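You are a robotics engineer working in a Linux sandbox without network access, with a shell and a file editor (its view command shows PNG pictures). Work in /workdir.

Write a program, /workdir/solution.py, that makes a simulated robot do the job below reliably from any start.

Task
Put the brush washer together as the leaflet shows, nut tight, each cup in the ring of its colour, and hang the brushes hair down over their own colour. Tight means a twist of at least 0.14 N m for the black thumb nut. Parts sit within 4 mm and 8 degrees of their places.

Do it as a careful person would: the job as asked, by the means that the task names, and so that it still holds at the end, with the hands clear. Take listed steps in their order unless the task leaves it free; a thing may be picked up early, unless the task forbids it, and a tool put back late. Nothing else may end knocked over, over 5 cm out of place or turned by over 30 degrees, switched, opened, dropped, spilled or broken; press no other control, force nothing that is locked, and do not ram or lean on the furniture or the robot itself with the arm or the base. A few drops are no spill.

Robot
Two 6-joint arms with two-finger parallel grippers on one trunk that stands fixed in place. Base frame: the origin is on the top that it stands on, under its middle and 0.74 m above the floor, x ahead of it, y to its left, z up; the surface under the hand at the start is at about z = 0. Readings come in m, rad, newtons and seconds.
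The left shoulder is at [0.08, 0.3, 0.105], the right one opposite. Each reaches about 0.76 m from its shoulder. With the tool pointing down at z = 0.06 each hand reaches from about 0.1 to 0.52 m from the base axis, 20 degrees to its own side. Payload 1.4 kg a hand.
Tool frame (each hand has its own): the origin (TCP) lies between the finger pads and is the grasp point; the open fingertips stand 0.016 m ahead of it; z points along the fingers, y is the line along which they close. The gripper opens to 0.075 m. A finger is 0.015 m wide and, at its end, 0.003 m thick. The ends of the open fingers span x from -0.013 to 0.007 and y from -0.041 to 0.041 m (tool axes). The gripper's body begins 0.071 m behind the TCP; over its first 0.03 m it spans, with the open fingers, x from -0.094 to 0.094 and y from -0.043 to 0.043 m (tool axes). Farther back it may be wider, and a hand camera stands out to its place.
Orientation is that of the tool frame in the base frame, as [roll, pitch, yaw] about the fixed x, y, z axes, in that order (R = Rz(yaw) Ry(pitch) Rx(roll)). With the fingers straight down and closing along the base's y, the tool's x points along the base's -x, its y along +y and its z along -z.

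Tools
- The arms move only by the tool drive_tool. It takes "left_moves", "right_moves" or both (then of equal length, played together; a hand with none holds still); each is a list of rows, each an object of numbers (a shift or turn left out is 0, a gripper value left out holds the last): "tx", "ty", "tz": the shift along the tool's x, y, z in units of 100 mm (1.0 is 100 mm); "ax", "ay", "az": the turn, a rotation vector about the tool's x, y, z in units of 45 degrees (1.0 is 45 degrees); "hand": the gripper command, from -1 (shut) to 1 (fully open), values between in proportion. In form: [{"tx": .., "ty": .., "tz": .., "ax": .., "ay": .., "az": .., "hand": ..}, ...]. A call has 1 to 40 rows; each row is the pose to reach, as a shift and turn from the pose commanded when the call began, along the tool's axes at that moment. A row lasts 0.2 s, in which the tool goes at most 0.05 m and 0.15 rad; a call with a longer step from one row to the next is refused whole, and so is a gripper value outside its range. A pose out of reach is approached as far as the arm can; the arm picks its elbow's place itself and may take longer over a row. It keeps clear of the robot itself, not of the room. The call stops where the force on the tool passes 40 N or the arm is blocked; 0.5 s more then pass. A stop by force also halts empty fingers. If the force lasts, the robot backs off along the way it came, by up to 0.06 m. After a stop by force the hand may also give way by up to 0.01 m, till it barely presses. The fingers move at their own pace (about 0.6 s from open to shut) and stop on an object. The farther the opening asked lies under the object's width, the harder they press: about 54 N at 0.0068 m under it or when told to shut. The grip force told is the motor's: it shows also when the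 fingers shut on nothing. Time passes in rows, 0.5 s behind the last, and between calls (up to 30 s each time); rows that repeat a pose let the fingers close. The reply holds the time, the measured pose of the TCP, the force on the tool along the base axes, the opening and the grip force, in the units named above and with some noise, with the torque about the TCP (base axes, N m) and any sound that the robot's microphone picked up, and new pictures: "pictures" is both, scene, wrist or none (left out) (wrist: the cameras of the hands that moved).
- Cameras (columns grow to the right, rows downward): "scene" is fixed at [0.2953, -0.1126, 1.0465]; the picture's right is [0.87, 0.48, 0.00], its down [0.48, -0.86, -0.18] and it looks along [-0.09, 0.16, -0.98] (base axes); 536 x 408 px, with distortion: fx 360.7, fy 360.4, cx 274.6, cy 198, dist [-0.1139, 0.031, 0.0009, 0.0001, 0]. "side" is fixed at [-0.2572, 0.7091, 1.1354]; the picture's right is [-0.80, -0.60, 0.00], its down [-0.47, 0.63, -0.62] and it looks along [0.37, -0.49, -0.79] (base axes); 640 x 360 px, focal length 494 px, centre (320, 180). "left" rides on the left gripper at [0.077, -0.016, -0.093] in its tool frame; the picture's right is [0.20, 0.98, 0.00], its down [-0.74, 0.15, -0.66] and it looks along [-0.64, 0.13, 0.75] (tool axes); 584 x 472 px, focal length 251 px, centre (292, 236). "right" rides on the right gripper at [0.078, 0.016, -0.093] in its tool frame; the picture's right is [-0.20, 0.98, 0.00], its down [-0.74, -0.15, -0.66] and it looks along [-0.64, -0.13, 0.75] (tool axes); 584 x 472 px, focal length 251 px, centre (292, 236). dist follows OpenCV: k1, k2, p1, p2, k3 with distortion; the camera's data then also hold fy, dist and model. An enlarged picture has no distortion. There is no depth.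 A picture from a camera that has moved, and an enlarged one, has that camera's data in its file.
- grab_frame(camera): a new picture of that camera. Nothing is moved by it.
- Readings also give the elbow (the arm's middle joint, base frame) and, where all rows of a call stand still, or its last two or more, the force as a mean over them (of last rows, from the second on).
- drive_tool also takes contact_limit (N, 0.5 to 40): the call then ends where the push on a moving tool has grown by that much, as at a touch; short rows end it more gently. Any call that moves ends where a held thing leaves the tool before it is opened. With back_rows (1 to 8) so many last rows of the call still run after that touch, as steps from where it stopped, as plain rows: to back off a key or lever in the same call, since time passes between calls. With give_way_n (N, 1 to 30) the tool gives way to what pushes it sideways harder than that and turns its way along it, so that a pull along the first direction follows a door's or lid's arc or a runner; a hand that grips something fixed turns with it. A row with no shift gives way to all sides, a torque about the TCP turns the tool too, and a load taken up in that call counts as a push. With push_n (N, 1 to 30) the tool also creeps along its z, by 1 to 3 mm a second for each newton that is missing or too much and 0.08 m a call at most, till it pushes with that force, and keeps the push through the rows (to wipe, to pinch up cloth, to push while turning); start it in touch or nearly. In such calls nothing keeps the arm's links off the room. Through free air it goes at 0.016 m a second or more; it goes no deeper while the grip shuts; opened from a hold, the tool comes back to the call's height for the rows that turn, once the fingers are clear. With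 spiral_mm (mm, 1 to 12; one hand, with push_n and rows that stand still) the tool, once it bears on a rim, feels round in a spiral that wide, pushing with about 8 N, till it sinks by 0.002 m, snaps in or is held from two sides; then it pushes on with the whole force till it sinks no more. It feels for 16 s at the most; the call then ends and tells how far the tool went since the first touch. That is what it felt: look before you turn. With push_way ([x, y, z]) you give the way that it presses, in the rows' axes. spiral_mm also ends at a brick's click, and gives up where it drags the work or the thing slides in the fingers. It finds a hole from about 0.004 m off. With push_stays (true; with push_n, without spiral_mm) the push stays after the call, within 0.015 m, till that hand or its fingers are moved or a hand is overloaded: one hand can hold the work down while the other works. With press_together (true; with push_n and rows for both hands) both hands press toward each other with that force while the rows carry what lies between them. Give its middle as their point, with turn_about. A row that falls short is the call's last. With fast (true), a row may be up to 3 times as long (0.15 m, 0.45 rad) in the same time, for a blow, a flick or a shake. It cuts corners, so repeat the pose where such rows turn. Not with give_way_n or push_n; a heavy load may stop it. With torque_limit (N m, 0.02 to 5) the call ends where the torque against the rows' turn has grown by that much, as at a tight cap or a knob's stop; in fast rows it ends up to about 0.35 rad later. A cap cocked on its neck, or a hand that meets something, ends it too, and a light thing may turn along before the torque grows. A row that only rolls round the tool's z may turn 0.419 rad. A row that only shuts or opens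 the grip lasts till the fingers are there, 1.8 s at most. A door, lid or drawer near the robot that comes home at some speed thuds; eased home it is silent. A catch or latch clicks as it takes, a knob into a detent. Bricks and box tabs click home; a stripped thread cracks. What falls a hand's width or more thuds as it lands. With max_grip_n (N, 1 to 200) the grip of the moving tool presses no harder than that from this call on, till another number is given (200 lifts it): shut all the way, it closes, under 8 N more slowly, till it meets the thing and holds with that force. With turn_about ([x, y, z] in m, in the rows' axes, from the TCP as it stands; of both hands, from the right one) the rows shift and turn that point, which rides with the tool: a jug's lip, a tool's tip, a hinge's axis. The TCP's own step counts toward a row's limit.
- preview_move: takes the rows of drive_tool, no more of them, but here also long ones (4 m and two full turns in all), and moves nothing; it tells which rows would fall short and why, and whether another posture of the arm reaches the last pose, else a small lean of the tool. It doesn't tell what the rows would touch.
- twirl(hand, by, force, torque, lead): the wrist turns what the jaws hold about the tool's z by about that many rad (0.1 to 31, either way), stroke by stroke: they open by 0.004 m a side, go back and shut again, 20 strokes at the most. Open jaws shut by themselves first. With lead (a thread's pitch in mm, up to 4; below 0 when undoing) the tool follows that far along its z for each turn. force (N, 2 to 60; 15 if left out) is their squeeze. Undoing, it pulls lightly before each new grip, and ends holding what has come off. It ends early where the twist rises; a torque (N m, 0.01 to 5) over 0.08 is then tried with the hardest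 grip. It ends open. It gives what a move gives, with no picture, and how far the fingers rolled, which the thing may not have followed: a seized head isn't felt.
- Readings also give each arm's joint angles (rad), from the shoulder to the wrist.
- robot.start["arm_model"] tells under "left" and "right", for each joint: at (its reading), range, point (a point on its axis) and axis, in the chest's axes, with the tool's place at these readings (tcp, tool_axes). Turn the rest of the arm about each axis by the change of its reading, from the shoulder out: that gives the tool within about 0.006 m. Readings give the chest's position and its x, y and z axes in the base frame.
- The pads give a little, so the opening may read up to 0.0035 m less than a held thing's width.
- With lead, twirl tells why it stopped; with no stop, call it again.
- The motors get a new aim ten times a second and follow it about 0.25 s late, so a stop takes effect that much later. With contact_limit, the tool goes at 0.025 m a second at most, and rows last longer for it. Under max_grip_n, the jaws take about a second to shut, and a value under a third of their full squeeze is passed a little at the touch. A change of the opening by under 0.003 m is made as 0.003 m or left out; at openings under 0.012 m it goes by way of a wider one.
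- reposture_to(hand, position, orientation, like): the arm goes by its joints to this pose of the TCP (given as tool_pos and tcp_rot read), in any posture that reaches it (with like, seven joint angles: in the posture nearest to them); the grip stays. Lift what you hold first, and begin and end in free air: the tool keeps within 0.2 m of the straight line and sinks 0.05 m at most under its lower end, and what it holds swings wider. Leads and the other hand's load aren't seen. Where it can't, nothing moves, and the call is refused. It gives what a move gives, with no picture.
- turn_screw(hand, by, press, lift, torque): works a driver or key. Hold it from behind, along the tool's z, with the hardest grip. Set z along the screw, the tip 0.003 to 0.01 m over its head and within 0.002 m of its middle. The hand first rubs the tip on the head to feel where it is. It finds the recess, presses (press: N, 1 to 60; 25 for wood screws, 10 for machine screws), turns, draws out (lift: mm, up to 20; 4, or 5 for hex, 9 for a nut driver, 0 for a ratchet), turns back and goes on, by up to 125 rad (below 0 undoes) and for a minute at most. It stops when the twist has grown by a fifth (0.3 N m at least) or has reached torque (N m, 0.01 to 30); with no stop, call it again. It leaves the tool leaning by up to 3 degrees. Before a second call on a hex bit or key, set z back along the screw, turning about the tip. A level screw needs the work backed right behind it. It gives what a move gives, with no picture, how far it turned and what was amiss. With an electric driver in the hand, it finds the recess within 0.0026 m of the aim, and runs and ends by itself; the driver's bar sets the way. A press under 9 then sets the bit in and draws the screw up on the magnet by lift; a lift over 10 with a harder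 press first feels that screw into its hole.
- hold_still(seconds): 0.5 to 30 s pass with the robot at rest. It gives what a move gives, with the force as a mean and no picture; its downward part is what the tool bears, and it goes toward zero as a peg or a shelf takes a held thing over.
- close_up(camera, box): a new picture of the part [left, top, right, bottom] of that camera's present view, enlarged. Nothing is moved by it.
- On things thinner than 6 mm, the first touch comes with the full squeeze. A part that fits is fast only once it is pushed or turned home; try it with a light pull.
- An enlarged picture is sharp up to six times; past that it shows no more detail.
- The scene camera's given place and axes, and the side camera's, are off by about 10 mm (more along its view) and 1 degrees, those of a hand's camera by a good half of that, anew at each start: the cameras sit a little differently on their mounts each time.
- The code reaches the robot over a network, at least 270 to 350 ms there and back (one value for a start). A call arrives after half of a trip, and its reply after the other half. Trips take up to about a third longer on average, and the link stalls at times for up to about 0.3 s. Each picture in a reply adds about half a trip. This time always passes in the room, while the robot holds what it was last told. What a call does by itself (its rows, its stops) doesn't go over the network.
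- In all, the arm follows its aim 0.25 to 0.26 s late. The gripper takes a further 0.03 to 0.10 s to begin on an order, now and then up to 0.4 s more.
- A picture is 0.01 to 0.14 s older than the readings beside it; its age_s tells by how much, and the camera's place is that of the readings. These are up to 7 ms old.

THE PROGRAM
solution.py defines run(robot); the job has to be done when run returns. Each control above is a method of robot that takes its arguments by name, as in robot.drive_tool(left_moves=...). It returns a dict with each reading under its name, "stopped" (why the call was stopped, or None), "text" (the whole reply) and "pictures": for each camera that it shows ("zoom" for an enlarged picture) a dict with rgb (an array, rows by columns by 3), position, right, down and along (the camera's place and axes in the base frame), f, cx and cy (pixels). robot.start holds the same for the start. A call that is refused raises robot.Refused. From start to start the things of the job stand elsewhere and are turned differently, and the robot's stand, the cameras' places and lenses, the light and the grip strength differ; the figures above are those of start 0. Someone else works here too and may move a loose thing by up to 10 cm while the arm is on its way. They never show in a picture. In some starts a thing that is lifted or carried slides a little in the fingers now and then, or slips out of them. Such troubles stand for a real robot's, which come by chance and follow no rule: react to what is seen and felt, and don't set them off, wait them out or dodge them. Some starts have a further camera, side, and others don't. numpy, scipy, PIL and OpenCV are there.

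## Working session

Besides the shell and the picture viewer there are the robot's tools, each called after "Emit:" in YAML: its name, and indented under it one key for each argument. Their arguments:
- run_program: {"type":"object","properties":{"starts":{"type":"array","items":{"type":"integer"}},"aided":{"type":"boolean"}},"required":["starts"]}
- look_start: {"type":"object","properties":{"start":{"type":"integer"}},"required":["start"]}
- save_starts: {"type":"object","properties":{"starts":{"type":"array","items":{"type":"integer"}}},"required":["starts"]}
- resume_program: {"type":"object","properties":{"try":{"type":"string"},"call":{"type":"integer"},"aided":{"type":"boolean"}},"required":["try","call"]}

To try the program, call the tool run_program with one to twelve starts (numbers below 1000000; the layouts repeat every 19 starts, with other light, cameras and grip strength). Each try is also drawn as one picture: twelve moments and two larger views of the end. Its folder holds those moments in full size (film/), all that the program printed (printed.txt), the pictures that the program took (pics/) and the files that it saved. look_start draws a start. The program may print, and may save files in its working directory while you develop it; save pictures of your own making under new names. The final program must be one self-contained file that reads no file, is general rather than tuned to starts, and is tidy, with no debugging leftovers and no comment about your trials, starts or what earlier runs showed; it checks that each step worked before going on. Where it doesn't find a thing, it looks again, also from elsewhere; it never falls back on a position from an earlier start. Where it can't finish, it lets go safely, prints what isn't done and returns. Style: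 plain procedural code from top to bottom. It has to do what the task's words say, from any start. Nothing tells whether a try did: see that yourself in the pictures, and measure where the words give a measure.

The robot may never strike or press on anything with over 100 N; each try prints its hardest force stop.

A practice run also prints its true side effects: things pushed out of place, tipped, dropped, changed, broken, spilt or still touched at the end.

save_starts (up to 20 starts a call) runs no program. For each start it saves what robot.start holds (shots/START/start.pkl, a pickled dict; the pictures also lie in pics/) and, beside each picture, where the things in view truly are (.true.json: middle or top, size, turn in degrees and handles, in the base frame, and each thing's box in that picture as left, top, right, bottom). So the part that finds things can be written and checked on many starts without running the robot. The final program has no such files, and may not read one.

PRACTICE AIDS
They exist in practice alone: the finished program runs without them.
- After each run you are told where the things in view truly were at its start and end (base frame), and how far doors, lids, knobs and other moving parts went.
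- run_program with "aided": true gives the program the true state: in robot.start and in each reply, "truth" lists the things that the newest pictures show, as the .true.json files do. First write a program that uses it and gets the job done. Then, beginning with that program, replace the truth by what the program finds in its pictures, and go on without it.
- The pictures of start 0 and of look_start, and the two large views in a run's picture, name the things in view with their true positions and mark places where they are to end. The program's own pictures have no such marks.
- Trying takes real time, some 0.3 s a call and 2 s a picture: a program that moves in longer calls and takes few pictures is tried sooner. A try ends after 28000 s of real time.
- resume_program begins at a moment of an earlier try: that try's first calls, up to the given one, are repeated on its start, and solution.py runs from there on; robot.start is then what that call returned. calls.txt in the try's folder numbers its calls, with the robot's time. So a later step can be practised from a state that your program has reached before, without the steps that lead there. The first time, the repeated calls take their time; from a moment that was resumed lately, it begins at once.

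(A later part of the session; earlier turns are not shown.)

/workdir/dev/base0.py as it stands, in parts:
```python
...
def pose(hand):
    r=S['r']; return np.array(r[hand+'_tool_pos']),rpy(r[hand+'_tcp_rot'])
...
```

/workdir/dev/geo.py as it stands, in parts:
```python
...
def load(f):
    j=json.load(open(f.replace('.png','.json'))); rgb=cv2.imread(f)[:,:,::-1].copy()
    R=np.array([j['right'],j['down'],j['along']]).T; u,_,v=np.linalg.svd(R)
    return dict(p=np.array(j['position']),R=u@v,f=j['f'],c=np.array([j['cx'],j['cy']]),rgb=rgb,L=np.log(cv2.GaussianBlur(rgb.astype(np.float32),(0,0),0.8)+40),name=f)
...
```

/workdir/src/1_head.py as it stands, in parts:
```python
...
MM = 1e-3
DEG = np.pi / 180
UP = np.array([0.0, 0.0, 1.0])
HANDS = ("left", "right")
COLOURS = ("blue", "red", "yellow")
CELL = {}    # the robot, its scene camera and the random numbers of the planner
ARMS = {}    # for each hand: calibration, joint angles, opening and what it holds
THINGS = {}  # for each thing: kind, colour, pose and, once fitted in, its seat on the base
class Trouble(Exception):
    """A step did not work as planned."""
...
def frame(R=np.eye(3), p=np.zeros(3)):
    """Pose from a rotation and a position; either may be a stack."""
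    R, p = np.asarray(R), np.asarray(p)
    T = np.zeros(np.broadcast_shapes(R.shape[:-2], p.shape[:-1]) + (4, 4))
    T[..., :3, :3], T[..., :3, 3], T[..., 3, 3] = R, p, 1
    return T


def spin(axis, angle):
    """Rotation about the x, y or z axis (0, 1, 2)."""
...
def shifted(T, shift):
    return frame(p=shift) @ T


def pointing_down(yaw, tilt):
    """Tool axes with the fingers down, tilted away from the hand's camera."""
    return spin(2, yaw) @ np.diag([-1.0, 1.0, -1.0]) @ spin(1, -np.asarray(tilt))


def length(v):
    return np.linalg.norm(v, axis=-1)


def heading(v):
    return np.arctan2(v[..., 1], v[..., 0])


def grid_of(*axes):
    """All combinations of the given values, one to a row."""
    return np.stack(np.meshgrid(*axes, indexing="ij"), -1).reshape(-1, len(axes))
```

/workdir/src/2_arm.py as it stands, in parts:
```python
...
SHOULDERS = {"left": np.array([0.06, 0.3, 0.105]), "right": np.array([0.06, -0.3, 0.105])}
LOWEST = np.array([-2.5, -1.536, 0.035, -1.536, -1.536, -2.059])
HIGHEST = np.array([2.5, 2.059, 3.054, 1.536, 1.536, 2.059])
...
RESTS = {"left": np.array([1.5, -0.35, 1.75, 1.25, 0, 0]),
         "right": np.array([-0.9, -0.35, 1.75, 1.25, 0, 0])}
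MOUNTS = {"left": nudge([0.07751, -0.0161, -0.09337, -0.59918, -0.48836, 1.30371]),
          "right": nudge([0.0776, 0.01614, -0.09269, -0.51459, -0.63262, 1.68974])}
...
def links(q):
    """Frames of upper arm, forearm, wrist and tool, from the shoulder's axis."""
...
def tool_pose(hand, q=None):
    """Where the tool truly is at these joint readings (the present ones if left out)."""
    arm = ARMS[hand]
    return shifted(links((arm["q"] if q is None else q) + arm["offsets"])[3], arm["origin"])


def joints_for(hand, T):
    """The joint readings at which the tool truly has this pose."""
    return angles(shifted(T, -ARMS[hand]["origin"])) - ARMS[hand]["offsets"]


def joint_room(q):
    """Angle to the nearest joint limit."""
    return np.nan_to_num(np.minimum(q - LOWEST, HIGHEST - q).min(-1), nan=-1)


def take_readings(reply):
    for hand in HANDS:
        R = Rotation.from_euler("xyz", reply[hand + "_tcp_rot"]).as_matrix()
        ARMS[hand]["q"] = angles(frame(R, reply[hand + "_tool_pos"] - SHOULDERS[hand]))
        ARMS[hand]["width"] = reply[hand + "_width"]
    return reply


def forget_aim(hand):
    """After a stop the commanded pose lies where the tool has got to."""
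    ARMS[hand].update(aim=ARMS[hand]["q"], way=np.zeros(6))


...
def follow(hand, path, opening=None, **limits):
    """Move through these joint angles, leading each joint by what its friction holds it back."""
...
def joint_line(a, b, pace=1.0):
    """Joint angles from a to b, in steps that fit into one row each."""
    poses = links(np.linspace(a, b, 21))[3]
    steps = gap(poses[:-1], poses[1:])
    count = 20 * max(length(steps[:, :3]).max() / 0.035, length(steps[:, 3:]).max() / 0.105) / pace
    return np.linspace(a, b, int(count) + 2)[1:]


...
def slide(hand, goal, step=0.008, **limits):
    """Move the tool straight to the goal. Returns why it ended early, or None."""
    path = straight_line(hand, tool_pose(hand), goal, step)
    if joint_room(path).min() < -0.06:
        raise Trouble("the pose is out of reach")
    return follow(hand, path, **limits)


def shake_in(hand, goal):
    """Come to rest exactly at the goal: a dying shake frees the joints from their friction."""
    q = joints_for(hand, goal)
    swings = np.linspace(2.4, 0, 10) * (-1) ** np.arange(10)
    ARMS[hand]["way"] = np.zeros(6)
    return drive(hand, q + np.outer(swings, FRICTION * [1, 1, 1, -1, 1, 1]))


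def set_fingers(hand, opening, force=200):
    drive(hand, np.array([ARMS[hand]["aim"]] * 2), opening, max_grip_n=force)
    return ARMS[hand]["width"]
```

Emit:
run_program:
  starts: [1,2]

```text
start 1: the program ran to its end; ended at 158 s after 77 calls; force stops 0; side effects: none; picture: runs/009_start1/film.png
truly, at the start (base frame, m): brush washer base middle [0.29, 0.099, 0.018], turned -94.0 degrees; blue rinsing cup middle [0.316, -0.062, 0.023], turned -96.0 degrees; rinsing grid middle [0.104, -0.088, 0.027], turned -24.0 degrees; blue ringed brush middle [0.309, 0.304, 0.022], turned -99.0 degrees; blue ringed brush middle [0.323, 0.396, 0.022], turned -99.0 degrees; red rinsing cup middle [0.393, -0.068, 0.023], turned -90.0 degrees; rinsing grid middle [0.232, -0.087, 0.027], turned 57.0 degrees; red ringed brush middle [0.299, 0.243, 0.022], turned -99.0 degrees; red ringed brush middle [0.318, 0.366, 0.022], turned -99.0 degrees; yellow rinsing cup middle [0.102, 0.072, 0.023], turned -96.0 degrees; rinsing grid middle [0.4, -0.187, 0.027], turned -147.0 degrees; yellow ringed brush middle [0.304, 0.274, 0.022], turned -99.0 degrees; yellow ringed brush middle [0.313, 0.335, 0.022], turned -99.0 degrees; hexagonal post middle [0.427, 0.115, 0.008], turned 91.0 degrees; three-armed hanger middle [0.503, 0.334, 0.01], turned 95.0 degrees; black thumb nut middle [0.444, 0.009, 0.008], turned -129.0 degrees
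truly, at the end (base frame, m): brush washer base middle [0.29, 0.099, 0.018], turned -94.0 degrees; blue rinsing cup middle [0.316, -0.062, 0.023], turned -96.0 degrees; rinsing grid middle [0.104, -0.088, 0.027], turned -24.0 degrees; blue ringed brush middle [0.309, 0.304, 0.022], turned -99.0 degrees; blue ringed brush middle [0.323, 0.396, 0.022], turned -99.0 degrees; red rinsing cup middle [0.393, -0.068, 0.023], turned -90.0 degrees; rinsing grid middle [0.232, -0.087, 0.027], turned 57.0 degrees; red ringed brush middle [0.299, 0.243, 0.022], turned -99.0 degrees; red ringed brush middle [0.318, 0.366, 0.022], turned -99.0 degrees; yellow rinsing cup middle [0.102, 0.072, 0.023], turned -96.0 degrees; rinsing grid middle [0.4, -0.187, 0.027], turned -147.0 degrees; yellow ringed brush middle [0.304, 0.274, 0.022], turned -99.0 degrees; yellow ringed brush middle [0.313, 0.335, 0.022], turned -99.0 degrees; hexagonal post middle [0.427, 0.115, 0.008], turned 91.0 degrees; three-armed hanger middle [0.503, 0.334, 0.01], turned 95.0 degrees; black thumb nut middle [0.444, 0.009, 0.008], turned -129.0 degrees

start 2: the program ran to its end; ended at 159 s after 77 calls; force stops 0; side effects: none; picture: runs/009_start2/film.png
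truly, at the start (base frame, m): brush washer base middle [0.331, 0.112, 0.018], turned -91.0 degrees; blue rinsing cup middle [0.09, 0.039, 0.023], turned -96.0 degrees; rinsing grid middle [0.208, -0.177, 0.027], turned 0.0 degrees; blue ringed brush middle [0.215, 0.317, 0.022], turned -89.0 degrees; blue ringed brush middle [0.214, 0.41, 0.022], turned -89.0 degrees; red rinsing cup middle [0.391, -0.074, 0.023], turned -22.0 degrees; rinsing grid middle [0.283, -0.078, 0.027], turned -179.0 degrees; red ringed brush middle [0.216, 0.255, 0.022], turned -89.0 degrees; red ringed brush middle [0.214, 0.379, 0.022], turned -89.0 degrees; yellow rinsing cup middle [0.195, -0.034, 0.023], turned -111.0 degrees; rinsing grid middle [0.475, -0.129, 0.027], turned 77.0 degrees; yellow ringed brush middle [0.216, 0.286, 0.022], turned -89.0 degrees; yellow ringed brush middle [0.215, 0.348, 0.022], turned -89.0 degrees; hexagonal post middle [0.482, 0.143, 0.008], turned 99.0 degrees; three-armed hanger middle [0.522, 0.389, 0.01], turned 167.0 degrees; black thumb nut middle [0.326, -0.145, 0.008], turned -120.0 degrees
truly, at the end (base frame, m): brush washer base middle [0.331, 0.112, 0.018], turned -91.0 degrees; blue rinsing cup middle [0.09, 0.039, 0.023], turned -96.0 degrees; rinsing grid middle [0.208, -0.177, 0.027], turned 0.0 degrees; blue ringed brush middle [0.215, 0.317, 0.022], turned -89.0 degrees; blue ringed brush middle [0.214, 0.41, 0.022], turned -89.0 degrees; red rinsing cup middle [0.391, -0.074, 0.023], turned -22.0 degrees; rinsing grid middle [0.283, -0.078, 0.027], turned -179.0 degrees; red ringed brush middle [0.216, 0.255, 0.022], turned -89.0 degrees; red ringed brush middle [0.214, 0.379, 0.022], turned -89.0 degrees; yellow rinsing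 cup middle [0.195, -0.034, 0.023], turned -111.0 degrees; rinsing grid middle [0.475, -0.129, 0.027], turned 77.0 degrees; yellow ringed brush middle [0.216, 0.286, 0.022], turned -89.0 degrees; yellow ringed brush middle [0.215, 0.348, 0.022], turned -89.0 degrees; hexagonal post middle [0.482, 0.143, 0.008], turned 99.0 degrees; three-armed hanger middle [0.522, 0.389, 0.01], turned 167.0 degrees; black thumb nut middle [0.326, -0.145, 0.008], turned -120.0 degrees
```

```bash
cd /workdir && python3 - <<'EOF'
import pickle,numpy as np
np.set_printoptions(precision=1,suppress=True,linewidth=200)
O=sum([pickle.load(open(f'runs/009_start{s}/out.pkl','rb')) for s in (1,2)],[])
for t in dict.fromkeys(o[0] for o in O):
    E=np.array([o[1] for o in O if o[0]==t]); Q=np.array([o[2] for o in O if o[0]==t])
    print('%-7s'%t,'rms',np.sqrt((E**2).mean(0)),'max',np.abs(E).max(0),'q rms',np.sqrt((Q**2).mean(0)),'mean',Q.mean(0))
for o in O[:28]: print(o[0],o[1],o[2])
EOF
```

```text
ff      rms [0.8 0.6 1.2 0.2 0.2 0.2] max [1.9 1.8 3.6 0.3 0.6 0.5] q rms [2.8 3.  3.2 4.4 3.5 3.7] mean [ 0.9  0.9  0.   1.5 -0.9  0.6]
it0     rms [0.6 0.4 1.7 0.2 0.2 0.3] max [1.2 1.  2.9 0.4 0.6 0.5] q rms [2.6 2.5 4.9 3.8 5.7 6.1] mean [-0.8  0.7  0.2  0.8 -0.1 -1.6]
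it1     rms [0.6 0.5 1.1 0.2 0.1 0.3] max [1.2 0.9 2.  0.3 0.3 0.5] q rms [2.6 3.3 6.  4.9 3.8 5.6] mean [-0.5  2.2 -0.6  0.7  0.1  2.1]
it2     rms [0.8 0.8 1.4 0.3 0.2 0.2] max [1.7 1.6 2.2 0.6 0.4 0.4] q rms [1.7 2.4 4.7 5.1 5.7 4.6] mean [-0.6 -1.2  2.4 -2.1  1.6 -1.6]
down0   rms [0.5 0.7 0.9 0.2 0.2 0.3] max [1.  1.2 2.3 0.4 0.4 0.7] q rms [1.7 3.6 2.8 4.4 3.2 4.2] mean [ 1.   0.9 -1.   3.1  0.3 -0.7]
down1   rms [0.6 0.7 0.9 0.2 0.2 0.2] max [1.2 1.3 1.7 0.4 0.5 0.3] q rms [2.2 2.9 4.2 5.2 4.4 3.8] mean [-0.8  1.1 -0.6  3.  -0.9  1.1]
down2   rms [0.8 0.8 0.9 0.2 0.3 0.2] max [1.9 1.6 2.5 0.3 0.6 0.4] q rms [2.1 3.  3.5 4.3 4.2 2.4] mean [0.4 1.  0.3 2.9 0.6 0.4]
lim     rms [0.6 0.8 1.  0.2 0.3 0.3] max [1.2 1.4 2.1 0.5 0.6 0.6] q rms [2.1 3.6 4.  5.9 4.3 4.9] mean [-0.6  0.4 -0.4  3.2  0.9 -1.5]
wait    rms [0.7 0.9 1.2 0.3 0.3 0.3] max [1.1 1.9 2.8 0.5 0.6 0.6] q rms [2.  3.7 4.3 5.8 4.3 4.7] mean [-0.1  0.4  0.4  2.8  0.5 -1.3]
shake   rms [0.7 0.6 1.  0.1 0.3 0.1] max [1.2 1.4 1.5 0.2 0.5 0.1] q rms [1.2 3.3 3.2 3.7 2.4 1.8] mean [-0.   1.7  0.3  2.3 -0.9  0.1]
shake2  rms [0.6 0.4 1.7 0.2 0.3 0.1] max [1.  0.8 3.1 0.5 0.6 0.2] q rms [1.6 3.8 4.  2.9 2.5 3.2] mean [-0.3  1.7  0.5  1.2  0.   1.3]
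ff [ 1.1  1.8  1.1 -0.2  0.2  0.1] [ 6.6 -0.7 -5.5  7.1 -3.3  5.2]
it0 [-0.7 -0.5  0.7  0.3 -0.  -0.4] [-1.5 -4.1  1.1 -1.9 -2.5 -4.5]
it1 [-1.1 -0.2 -2.  -0.2 -0.1  0.3] [-6.4  3.   4.6  1.8  6.4 -5.8]
it2 [ 0.4 -0.3 -0.4  0.2 -0.1  0.2] [ 0.5 -1.9  4.7 -8.5 -0.5  7.7]
down0 [-0.5  0.9  2.3  0.3  0.2 -0.7] [ 3.6 -8.3 -3.6  5.4 -8.5 -5.1]
down1 [-1.2  0.5 -0.2  0.1  0.1  0.3] [-3.7 -2.   1.3  4.   0.6  1.5]
down2 [ 0.2  0.2 -0.3 -0.2  0.1  0.4] [-0.4  4.6 -3.9  5.3  2.2  1.9]
lim [-0.3  0.7 -0.6  0.2  0.3 -0.1] [ 3.4 -3.8  2.7  0.4 -8.1  0.5]
wait [-0.3  0.8 -0.8  0.2  0.3 -0.1] [ 3.6 -4.2  3.8 -0.5 -8.2  0.7]
ff [ 1.7  0.9  0.3 -0.  -0.2  0.2] [ 6.3  2.2 -3.2  0.7 -4.3  8.9]
it0 [-1.2  0.1  0.3  0.1  0.3 -0.4] [-2.5  1.3 -3.5  6.   2.9 -8.7]
it1 [ 0.1  0.2 -1.7  0.2 -0.1  0.1] [ 2.8  0.1  7.1 -4.3 -5.3  5. ]
it2 [-1.   0.4 -1.6  0.1  0.4 -0.3] [-3.2  0.3  5.  -0.2  5.8 -6.1]
down0 [ 0.1  0.5 -1.6  0.3  0.1 -0.1] [ 1.9  3.5  2.   0.7 -1.4  1.6]
down1 [-0.5 -1.3 -1.7  0.3  0.  -0.1] [-3.1  3.5  2.9 -3.3 -1.6 -4. ]
down2 [ 0.7  1.6 -1.1 -0.1  0.4 -0.2] [ 1.7  2.1  1.   0.9  6.7 -0.2]
lim [ 0.2 -1.4 -2.1  0.4  0.   0.4] [-2.   7.8 -0.6 -1.1 -3.9  7.1]
wait [ 0.1 -1.5 -2.   0.4  0.   0.4] [-2.5  7.7 -0.8 -0.9 -3.8  6.6]
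ff [-1.9 -0.3  0.1  0.2 -0.  -0.2] [ 0.4 -5.6  3.5  3.2 -3.4 -2.9]
shake [-1.   0.3 -1.  -0.   0.1 -0.1] [ 0.3 -3.5  5.4 -0.3  0.8  0. ]
shake2 [-0.8 -0.8 -0.6  0.2  0.2  0.1] [-2.8  0.6 -0.8  5.   0.1  2.9]
down0 [-0.9 -0.1  0.1  0.2  0.2 -0.1] [ 0.1  0.3 -3.7  9.3 -1.9  2.3]
down1 [-0.3  0.6 -0.9 -0.3 -0.  -0.1] [ 0.6 -3.8  7.2 -6.2  3.4 -3.4]
down2 [-0.3  0.7 -2.5  0.1  0.3 -0.1] [ 2.   2.6  4.3  0.  -1.2  4.2]
lim [-1.  -0.9 -1.2  0.4  0.  -0.6] [ 0.3  1.9  2.5 -0.5 -6.1 -7.1]
wait [-1.1 -0.9 -1.4  0.5 -0.  -0.6] [ 1.5  2.5  3.3 -1.4 -9.3 -6.2]
ff [ 0.7  0.3 -2.4 -0.2  0.3  0.1] [ 0.1  4.5  5.3 -4.9  2.1  1.5]
shake [-1.2 -0.  -0.5 -0.1  0.3  0. ] [-1.9 -0.2  0.9  4.1  1.5 -1.1]
```

```bash
cd /workdir/src
python3 - <<'EOF'
s=open('2_arm.py').read()
a=s.index('def shake_in'); b=s.index('def set_fingers')
s=s[:a]+'''def settle(hand, goal, within, **limits):
    """Slide down to the goal, and come in anew until the readings agree with it."""
    for tries_left in (3, 2, 1, 0):
        stop = slide(hand, goal, 0.006, **limits)
        miss = np.abs(tool_pose(hand)[:3, 3] - goal[:3, 3])
        if stop or not tries_left or (miss < np.multiply(within, MM)).all():
            return stop
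        arm = ARMS[hand]
        arm.update(aim=arm["aim"] + 0.4 * (arm["q"] - joints_for(hand, goal)), aim_known=False)
        slide(hand, shifted(goal, 0.005 * UP), 0.006)


def renew_aim(hand):
    """Command the present pose outright, so that rows count from a known pose again."""
    arm = ARMS[hand]
    q = np.clip(arm["q"], LOWEST + 0.02, HIGHEST - 0.02)
    T = shifted(links(q)[3], SHOULDERS[hand])
    try:
        take_readings(CELL["robot"].reposture_to(
            hand=hand, position=T[:3, 3].tolist(), like=arm["posture"],
            orientation=Rotation.from_matrix(T[:3, :3]).as_euler("xyz").tolist()))
        arm.update(aim=q, aim_known=True)
    except CELL["robot"].Refused:
        forget_aim(hand)


'''+s[b:]
s=s.replace('''ARMS[hand].update(aim=ARMS[hand]["q"], way=np.zeros(6))''','''ARMS[hand].update(aim=ARMS[hand]["q"], way=np.zeros(6), aim_known=False)''')
s=s.replace('''        ARMS[hand]["width"] = reply[hand + "_width"]\n''','''        ARMS[hand]["width"] = reply[hand + "_width"]\n        ARMS[hand]["posture"] = list(reply[hand + "_joint angles"])\n''')
s=s.replace('"""After a stop the commanded pose lies where the tool has got to."""','"""After a stop the commanded pose lies about where the tool has got to."""')
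open('2_arm.py','w').write(s)
EOF
cat > 3_room.py <<'EOF'
# ---------------------------------------------------------------- shapes and clearance

def tube(inner, outer, bottom, top, at=np.eye(4)):
    return at, True, np.array([inner, outer, bottom, top]) * MM


def block(half_x, half_y, bottom, top, at=np.eye(4)):
    return at, False, np.array([half_x, half_y, bottom, top]) * MM


def around(k, radius=0.0):
    """Frame on the k-th of the washer's three spokes."""
    return frame(spin(2, k * 120 * DEG)) @ frame(p=[radius * MM, 0, 0])


LEAFLET_LEAN = frame(spin(1, 30 * DEG))
SOLIDS = {
    "base": [tube(0, 91.6, 0, 12), tube(8.5, 17, 12, 36)] + [tube(28, 32, 12, 18.5, around(k, 52)) for k in range(3)],
    "cup": [tube(25, 27, 0, 45), tube(0, 26, 0, 2)],
    "grid": [tube(0, 22, 0, 7), tube(0, 3, 7, 40), tube(0, 6, 40, 54)],
    "post": [tube(0, 8, 3, 94), tube(0, 6, 94, 111), tube(0, 3, 111, 126)],
    "hanger": [tube(6.5, 16.5, 0, 20)] + [block(13, 9, 0, 9.5, around(k, 28)) for k in range(3)]
    + [block(12, 27, 0, 10, around(k, 52)) for k in range(3)],
    "nut": [tube(3, 13.5, 0, 16)],
    "brush": [tube(0, 4, 10, 24), tube(0, 5, 24, 140), tube(0, 9.5, 71.5, 76.5), tube(0, 3, 140, 170)],
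    "leaflet": [block(5, 215, 0, 300, LEAFLET_LEAN)],
}
# Balls (x, y, z, radius) that enclose a thing while it is carried.
BULK = {
    "cup": [[14 * np.cos(a), 14 * np.sin(a), z, 16] for a in np.arange(6) * 60 * DEG for z in (13, 32)],
    "grid": [[15 * np.cos(a), 15 * np.sin(a), 5, 9] for a in np.arange(6) * 60 * DEG] + [[0, 0, 25, 6]],
    "post": [[0, 0, z, 9] for z in range(8, 125, 11)],
    "hanger": [[*(spin(2, k * 120 * DEG) @ [x, y, 7]), 13] for k in range(3)
               for x, y in ((10, 0), (30, 0), (52, 0), (52, 18), (52, -18))],
    "nut": [[0, 0, 10, 14]],
    "brush": [[0, 0, z, 6] for z in range(5, 170, 8)],
}
# One finger, layer by layer: z, from x, to x, thickness.
FINGER = [(14.5, -6.2, 6.2, 3), (10.5, -10, 6.5, 3.6), (6, -13, 7, 4.2), (1, -17, 7, 4.8), (-4.5, -21, 7.5, 5.4),
          (-11, -25, 8, 6), (-18, -30, 8, 9), (-27, -37, 8, 13), (-38, -53, 8, 17.5), (-50, -76, 9, 23),
          (-62, -94, 12, 27)]
FINGER_BALLS = np.array([[x, t / 2, z, t / 2] for z, a, b, t in FINGER
                         for x in np.linspace(a + t / 2, b - t / 2, int((b - a) / max(t, 5)) + 1)]) * MM
PALM_BALLS = np.array([[x, y, -77, 19] for x in (-78, -53, -28, -4) for y in (-32, -11, 11, 32)]
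                      + [[-44, 0, -112, 38], [-44, 0, -140, 38], [-44, 0, -166, 42]]) * MM
LINK_BALLS = [np.array(balls) * MM for balls in (
    [[0, 0, z, 42] for z in (70, 120, 170, 220, 264)],
    [[x, 0, 60, 42] for x in (40, 90, 140, 190)],
    [[0, 0, 0, 50], [35, 0, 40, 42], [74, 0, 60, 44]])]


def hand_balls(hand, opening, camera=True):
    """Balls that fill the hand, in the tool's frame; the fingers' come first."""
    finger = FINGER_BALLS + [0, opening / 2, 0, 0]
    balls = [finger, finger * [1, -1, 1, 1], PALM_BALLS]
    if camera:
        lens = ARMS[hand]["mount"][:3, 3]
        balls += [np.c_[np.linspace([-0.015, 0, -0.125], lens, 6)[1:], [0.009] * 4 + [0.023]]]
    return np.concatenate(balls)


def placed_balls(T, balls):
    """Balls given in the frame T, or in each of a stack of frames."""
    centres = balls[:, :3] @ np.swapaxes(T[..., :3, :3], -1, -2) + T[..., None, :3, 3]
    return np.concatenate([centres, np.broadcast_to(balls[:, 3:], centres.shape[:-1] + (1,))], -1)


def robot_balls(hand, q, balls):
    """The arm's own balls and the given ones of its hand, in the base frame."""
    frames = [shifted(T, ARMS[hand]["origin"]) for T in links(q + ARMS[hand]["offsets"])]
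    return np.concatenate([placed_balls(T, b) for T, b in zip(frames, LINK_BALLS + [balls])], -2)


def solids_of(kind, pose):
    return [(pose @ at, round_, size) for at, round_, size in SOLIDS[kind]]


def fixed_solids():
    """Camera mast, the arms' feet and the rack under the brushes."""
    solids = [tube(0, 58, 0, 80), tube(0, 32, 0, 620, frame(spin(1, -17 * DEG))),
              block(80, 60, 540, 720, frame(p=[-0.11, 0, 0]))]
    solids += [tube(0, 52, 0, 135, frame(p=SHOULDERS[hand] * [1, 1, 0])) for hand in HANDS]
    return solids + CELL["rack"]


def known_solids(without=()):
    solids = fixed_solids()
    for name, thing in THINGS.items():
        if thing["pose"] is not None and name not in without:
            solids += solids_of(thing["kind"], thing["pose"])
    return solids


def distance_to(solid, points):
    at, round_, (a, b, bottom, top) = solid
    x, y, z = ((points - at[:3, 3]) @ at[:3, :3]).T
    if round_:
        side = np.hypot(x, y) - b
        side = np.maximum(side, a - b - side) if a else side
    else:
        side = outside(np.abs(x) - a, np.abs(y) - b)
    return outside(side, np.maximum(bottom - z, z - top))


def outside(a, b):
    """Distance to a corner, from the distances to its two faces."""
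    return np.hypot(np.maximum(a, 0), np.maximum(b, 0)) + np.minimum(np.maximum(a, b), 0)


def clearance(hand, q, opening, load=None, without=()):
    """Least free distance round the arm for each row of q. load: (kind, pose in the tool)."""
    balls = hand_balls(hand, opening)
    if load:
        balls = np.concatenate([balls, placed_balls(load[1], np.array(BULK[load[0]]) * MM)])
    body = robot_balls(hand, q, balls)
    arm_count = body.shape[1] - len(balls)
    centres, radii = body[..., :3].reshape(-1, 3), body[..., 3].ravel()
    free = np.minimum(centres[:, 2], 0.70 - centres[:, 0]).clip(max=0.08)
    if THINGS["leaflet"]["pose"] is not None:
        others = block(60, 500, 0, 300, THINGS["leaflet"]["pose"] @ frame(p=[0, -0.7, 0]) @ LEAFLET_LEAN
                       @ frame(p=[0.05, 0, 0]))
        free = np.minimum(free, distance_to(others, centres))
    upper_arm = np.tile(np.arange(body.shape[1]) < len(LINK_BALLS[0]), len(body))
    for solid in known_solids(without):
        at, _, size = solid
        offset = centres - at[:3, 3]
        reach = np.hypot(size[:2].max() * 1.5, size[3]) + 0.07
        near = np.flatnonzero((np.einsum("ij,ij->i", offset, offset) < reach ** 2) & ~upper_arm)
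        free[near] = np.minimum(free[near], distance_to(solid, centres[near]))
    free = (free - radii).reshape(body.shape[:2]).min(1)
    palm = body[:, arm_count + 2 * len(FINGER_BALLS):, None]
    other = HANDS[1 - HANDS.index(hand)]
    own, beside = body[:, None, :len(LINK_BALLS[0]) + 2], robot_balls(other, ARMS[other]["q"], PALM_BALLS[-3:])
    for a, b in ((palm, own), (body[:, ::3, None], beside + [0, 0, 0, 0.04])):
        free = np.minimum(free, (length(a[..., :3] - b[..., :3]) - a[..., 3] - b[..., 3]).min((1, 2)) - 0.008)
    return free


def route(hand, goal):
    """Waypoints in joint angles from here to the goal, round everything that is known."""
    arm, rng = ARMS[hand], CELL["rng"]
    load = arm["holds"] and (THINGS[arm["holds"]]["kind"], arm["grip"])
    ends = np.array([arm["q"], goal])
    end_room = clearance(hand, ends, arm["width"], load)

    def free(a, b):
        q = np.linspace(a, b, int(np.abs(b - a).max() / 0.025) + 2)
        needed = (end_room - 0.002 + 0.06 * length(q[:, None] - ends)).min(1).clip(max=0.02)
        return all((clearance(hand, q[k::4], arm["width"], load) > needed[k::4]).all()
                   for k in (0, 2, 1, 3) if k < len(q))

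    if free(*ends):
        return [goal]
    trees = [[[ends[0]]], [[ends[1]]]]
    for count in range(500):
        tree, other = trees[count % 2], trees[1 - count % 2]
        target = ends[0] + rng.uniform(-0.2, 1.2) * (goal - ends[0]) + rng.normal([0, -0.25, 0.1, 0, 0, 0], 0.3)
        target = np.clip(target, LOWEST + 0.05, HIGHEST - 0.05)
        branch = min(tree, key=lambda chain: length(chain[-1] - target))
        step = branch[-1] + (target - branch[-1]) * min(1, rng.uniform(0.2, 0.8) / length(target - branch[-1]))
        if not free(branch[-1], step):
            continue
        tree.append(branch + [step])
        meeting = min(other, key=lambda chain: length(chain[-1] - step))
        if free(step, meeting[-1]):
            path = (tree[-1] + meeting[::-1])[::1 if count % 2 == 0 else -1]
            short, at = [], 0
            while at < len(path) - 1:
                at = next(k for k in range(len(path) - 1, at, -1) if k == at + 1 or free(path[at], path[k]))
                short.append(path[at])
            return short
    raise Trouble("no free way to the pose")


def travel(hand, goal):
    """Go to these joint angles through free air."""
    arm = ARMS[hand]
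    if not arm["aim_known"]:
        renew_aim(hand)
    path = [arm["q"]]
    for waypoint in route(hand, goal):
        line = joint_line(path[-1], waypoint, 0.75 if arm["holds"] else 1.0)
        path += [*line, waypoint]
    stop = follow(hand, path[1:])
    if stop:
        raise Trouble(f"the {hand} arm was stopped on its way: {stop}")


EOF
cat > 5_plan.py <<'EOF'
# ---------------------------------------------------------------- grasps

# at: place of the grip on the thing's axis; below: how far the fingertips reach under it;
# width and open: finger opening on the thing and on the way to it; force: squeeze in N;
# depth: how far the thing goes into its seat; turns: its equal turns about its axis.
GRIPS = {
    "cup": dict(at=[35], below=11, width=54, open=75, force=14, depth=7, turns=24),
    "grid": dict(at=[47], below=8, width=12, open=30, force=20, depth=43, turns=24),
    "post": dict(at=[80, 68], below=6, width=18.4, open=38, force=45, depth=24, turns=6),
    "hanger": dict(at=[16.5], below=5, width=33, open=50, force=35, depth=32, turns=3),
    "nut": dict(at=[8], below=6, width=28, open=44, force=25, depth=0, turns=24),
    "brush": dict(at=[94], below=10, width=11, open=24, force=30, depth=71.5, turns=36),
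}
HOVER = 0.065


def is_lying(pose):
    return abs(pose[2, 2]) < 0.5


def grasp_poses(kind, pose):
    """Tool poses that hold the thing where it stands or lies, and their tilts."""
    grip = GRIPS[kind]
    if is_lying(pose):
        yaws, tilts = heading(pose[:3, 2]) + np.array([0, np.pi]), np.arange(-35, 46, 5)
    else:
        yaws, tilts = np.arange(24) * 15 * DEG, np.array([0, 8, 16, 24, 32, -12])
    yaw, tilt, at = grid_of(yaws, tilts * DEG, np.array(grip["at"]) * MM).T
    R = pointing_down(yaw, tilt)
    points = pose[:3, 3] + at[:, None] * pose[:3, 2]
    below = np.minimum(grip["below"] * MM, points[:, 2] - 0.002)
    bite = 0.016 - (below - 0.0062 * np.abs(np.sin(tilt))) / np.cos(tilt)
    return frame(R, points - bite[:, None] * R[:, :, 2]), tilt


def rating(hand, poses, rises, opening, without):
    """How well the hand can work at each pose and at these heights over it; under 0 it cannot."""
    q = np.stack([joints_for(hand, shifted(poses, rise * UP)) for rise in rises])
    score = np.minimum((joint_room(q).min(0) - 0.02) / 0.2, 1)
    for row in q:
        able = np.flatnonzero(score > 0)
        if len(able):
            free = clearance(hand, row[able], opening, without=without)
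            score[able] = np.minimum(score[able], 0.1 + free / 0.01)
    return score


def seat_poses(kind, seat, grip):
    """Tool poses that bring the held thing into its seat, one for each equal turn."""
    turns = 1 if is_lying(seat) else GRIPS[kind]["turns"]
    return seat @ frame(spin(2, np.arange(turns) * 2 * np.pi / turns)) @ np.linalg.inv(grip)


def best_seat_pose(hand, name, seat, grip):
    """Best way to set the held thing down: (rating, tool pose)."""
    kind = THINGS[name]["kind"]
    poses = seat_poses(kind, seat, grip)
    depth = GRIPS[kind]["depth"] * MM if seat[2, 3] > 0.005 and not is_lying(seat) else 0
    score = rating(hand, poses, (0, depth / 2, depth + 0.02), (GRIPS[kind]["width"] + 10) * MM, [name])
    to_middle = THINGS["base"]["pose"][:2, 3] - seat[:2, 3]
    score = np.where(score > 0, score + 0.02 * (1 + poses[:, :2, 0] @ to_middle / 0.3), score)
    return score.max(), poses[score.argmax()]


def best_grasp(name, pose, seat, upright_tool=False):
    """Best way to take a thing from its pose to a seat: (rating, hand, pose in the tool)."""
    kind = THINGS[name]["kind"]
    poses, tilts = grasp_poses(kind, pose)
    best = (0, None, None)
    for hand in HANDS:
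        score = rating(hand, poses, (0, 0.025, HOVER), GRIPS[kind]["open"] * MM, [name])
        if not is_lying(pose):
            score -= np.where(upright_tool & (tilts != 0), 9, 0.3 * np.abs(tilts) * score.clip(0))
        tried = set()
        for k in np.argsort(-score):
            if score[k] <= best[0]:
                break
            if tilts[k] in tried and GRIPS[kind]["turns"] > 6 and not is_lying(pose):
                continue
            tried.add(tilts[k])
            grip = np.linalg.inv(poses[k]) @ pose
            total = score[k] * min(1, best_seat_pose(hand, name, seat, grip)[0])
            if total > best[0]:
                best = (total, hand, grip)
    return best


EOF
cat > ../dev/p1.py <<'EOF'
import json,time,sys
for f in ('1_head','2_arm','3_room','5_plan'): exec(open(f'/workdir/src/{f}.py').read())
np.set_printoptions(precision=2,suppress=True,linewidth=200)
def lying(c,az,half,roll=0): 
    R=spin(2,az)@spin(1,np.pi/2)@spin(2,roll); return frame(R,np.array(c)-half*R[:,2])
def setup(s):
    T=json.load(open(f'/workdir/shots/{s}/pics/000_scene.true.json'))['things']; THINGS.clear(); CELL.update(rack=[],rng=np.random.default_rng(0))
    for cam in ('side','left','right'):
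        for t in json.load(open(f'/workdir/shots/{s}/pics/000_{cam}.true.json'))['things']:
            if not any(t['centre']==u['centre'] for u in T): T.append(t)
    for h in HANDS: ARMS[h]=dict(offsets=np.zeros(6),origin=SHOULDERS[h],mount=MOUNTS[h],q=RESTS[h],holds=None,width=.075)
    for t in T:
        kind=[k for k in ('base','cup','grid','post','hanger','nut','brush') if k in t['name']][0]; c=np.array(t['centre']); y=t['yaw']*DEG
        col=[k for k in COLOURS if k in t['name']]; name=(col[0]+' ' if col else '')+kind
        if kind in('grid','brush'): name+=' %d'%(1+sum(n.startswith(name) for n in THINGS))
        if kind=='post': P=lying(c,y+np.pi,.063,np.pi/2)
        elif kind=='brush': P=lying(c,y-np.pi/2,.085)
        elif kind=='hanger': P=frame(spin(2,y+np.pi/2),np.array(t['handles'][0])*[1,1,0])
        else: P=frame(spin(2,y+np.pi/2),c*[1,1,0])
        THINGS[name]=dict(kind=kind,pose=P,colour=col[0] if col else None)
    LX=[.52,.50,.52,.545,.505,.50,.535,.56,.53,.55,.535,.525]
    THINGS['leaflet']=dict(kind='leaflet',pose=frame(p=[LX[s] if s<12 else .53,0,0]))
    for n,t in THINGS.items():
        if t['kind']=='brush':
            F=frame(spin(2,heading(t['pose'][:3,2])),t['pose'][:3,3]*[1,1,0])
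            CELL['rack']+=[block(40,16,0,5,F@frame(p=[.085,0,0]))]+[block(4,16,0,22,F@frame(p=[x,0,0])) for x in (.057,.114)]
def seats():
    S=[(c+' cup',around(k,52)@frame(p=[0,0,.012])) for k,c in enumerate(COLOURS)]+[('grid %d'%(k+1),around(k,52)@frame(p=[0,0,.014])) for k in range(3)]
    S+=[('post',frame(p=[0,0,.012])),('hanger',frame(p=[0,0,.106])),('nut',frame(p=[0,0,.14]))]
    return S+[(f'{c} brush {i+1}',around(k,52)@frame(p=[0,y,.0445])) for k,c in enumerate(COLOURS) for i,y in enumerate((-.015,.015))]
if __name__=='__main__':
  for s in range(19):
    setup(s); out=[]; t0=time.time()
    for name,seat in seats():
        if name not in THINGS: out.append('   ?    '); continue
        S=THINGS['base']['pose']@seat; P=THINGS[name]['pose']; sc,h,g=best_grasp(name,P,S,name=='nut')
        if h:
            T=P@np.linalg.inv(g); out.append('%s%.2f%+3.0f'%(h[0],sc,np.degrees(np.arcsin(-T[2,0]))))
        else: out.append('--------')
        THINGS[name]['pose']=S if name!='nut' else shifted(S,-.014*UP)
    print('%2d'%s,' '.join(out),'%.1f'%(time.time()-t0))
EOF
cd ../dev && OMP_NUM_THREADS=1 timeout 550 python3 p1.py
```

```text
 0 r0.92+16 r0.92+16 r0.96 +8 l0.93 +8 l0.87+24 r0.92+16 l0.35-25 l0.92+16 -------- l0.76+30 l0.84+25 l0.85+25 l0.84+20 l0.84+20 l0.04+20 1.7
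 1 l0.92+16 r0.92+16 l1.00 -0 l0.93 +8 l0.92+16 r0.92+16 l0.02 -5 l0.92+16 -------- l0.76+30 l0.85+25 l0.85+25 l0.84+20 l0.84+20 -------- 1.6
 2 l1.00 -0 l0.87+24 l1.00 -0 l0.87+24 l0.92+16 r0.92+16 -------- l0.92+16 -------- -------- l0.85+25 l0.51+10 l0.35+10 -------- -------- 1.3
 3 l0.96 +8 l1.00 -0 l1.00 -0 l0.92+16 l0.87+24 l0.92+16 l0.34-20 l0.87+24 -------- l0.57+35 l0.72+30 l0.80+20 l0.81+25 l0.80+20 l0.22+30 1.3
 4 l1.00 -0 r0.94-12 r1.00 -0 r0.92+16 r0.92+16 r0.54 +8 r0.36-35 l0.92+16 -------- l0.75+30 -------- l0.85+25 -------- l0.84+20 -------- 1.1
 5 r0.96 +8 r0.96 +8 l1.00 -0 l0.93 +8 r0.92+16 r0.93 +8 r0.18-35 l0.92+16 -------- -------- l0.15+10 l0.85+25 -------- l0.83+25 -------- 1.5
 6 l0.94-12 r0.87+24 l1.00 -0 l0.92+16 l0.87+24 l0.93 +8 -------- l0.87+24 -------- l0.74+30 l0.84+25 l0.85+25 l0.84+25 l0.84+20 l0.04+20 1.9
 7 l1.00 -0 l0.97 -0 l1.00 -0 l0.92+16 l0.87+24 r0.87+24 -------- l0.83+32 -------- -------- l0.77+20 l0.12 +5 l0.85+25 -------- l0.04+20 1.0
 8 l1.00 -0 r0.94-12 r1.00 -0 l0.92+16 r0.87+24 r0.92+16 -------- l0.87+24 -------- l0.75+30 l0.85+25 l0.84+20 l0.85+25 l0.85+25 -------- 1.0
 9 r0.92+16 r0.92+16 r0.96 +8 r0.92+16 l0.93 +8 r0.92 +8 r0.35-30 l0.87+24 -------- l0.71+30 l0.85+25 l0.84+20 l0.84+20 l0.85+25 -------- 1.8
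10 l1.00 -0 l0.87+24 l1.00 -0 l0.92+16 -------- r0.92+16 -------- l0.92+16 -------- l0.73+30 l0.82+25 l0.85+25 l0.85+25 l0.84+20 l0.04+20 1.9
11 l0.94-12 r0.92+16 r0.97 -0 l0.87+24 l0.92+16 r0.92+16 -------- l0.87+24 -------- l0.75+30 l0.84+25 l0.85+25 l0.72+15 l0.84+25 -------- 1.7
12 l0.92+16 r0.87+16 l0.96 +8 l0.87+24 l0.93 +8 r0.92+16 -------- l0.92+16 -------- l0.70+30 l0.81+20 l0.83+25 l0.85+25 l0.85+25 l0.04+20 2.0
13 l1.00 -0 r0.96 +8 r1.00 -0 l0.92+16 r0.92+16 r0.93 +8 -------- l0.92+16 -------- l0.76+30 -------- l0.85+25 -------- l0.84+20 -------- 1.4
14 l0.92+16 r0.89+16 l1.00 -0 l0.87+24 r0.87+24 r0.92+16 -------- l0.92+16 -------- l0.67+30 l0.85+25 l0.85+25 l0.85+25 l0.85+25 -------- 1.5
15 r0.87+24 l1.00 -0 l1.00 -0 l0.87+24 r0.87+24 r0.92+16 -------- l0.87+24 -------- l0.74+30 l0.85+25 l0.85+25 l0.84+20 l0.84+20 l0.04+20 1.5
16 l1.00 -0 l0.92+16 l1.00 -0 l0.92+16 l0.87+24 l0.87+24 -------- l0.89+16 -------- -------- l0.45+10 l0.84+20 l0.08 +5 l0.82+25 -------- 1.4
17 l0.87+24 r0.91+16 l1.00 -0 l0.87+24 l0.92+16 r0.92+16 l0.01 -5 l0.92+16 -------- l0.75+30 l0.84+25 l0.85+25 l0.84+20 l0.84+20 -------- 1.2
18 l0.94-12 l0.92+16 l1.00 -0 l0.93 +8 l0.92+16 l0.87+24 l0.36+45 l0.92+16 -------- l0.60+40 l0.75+30 -------- l0.84+25 l0.61+15 l0.29+25 1.3
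```

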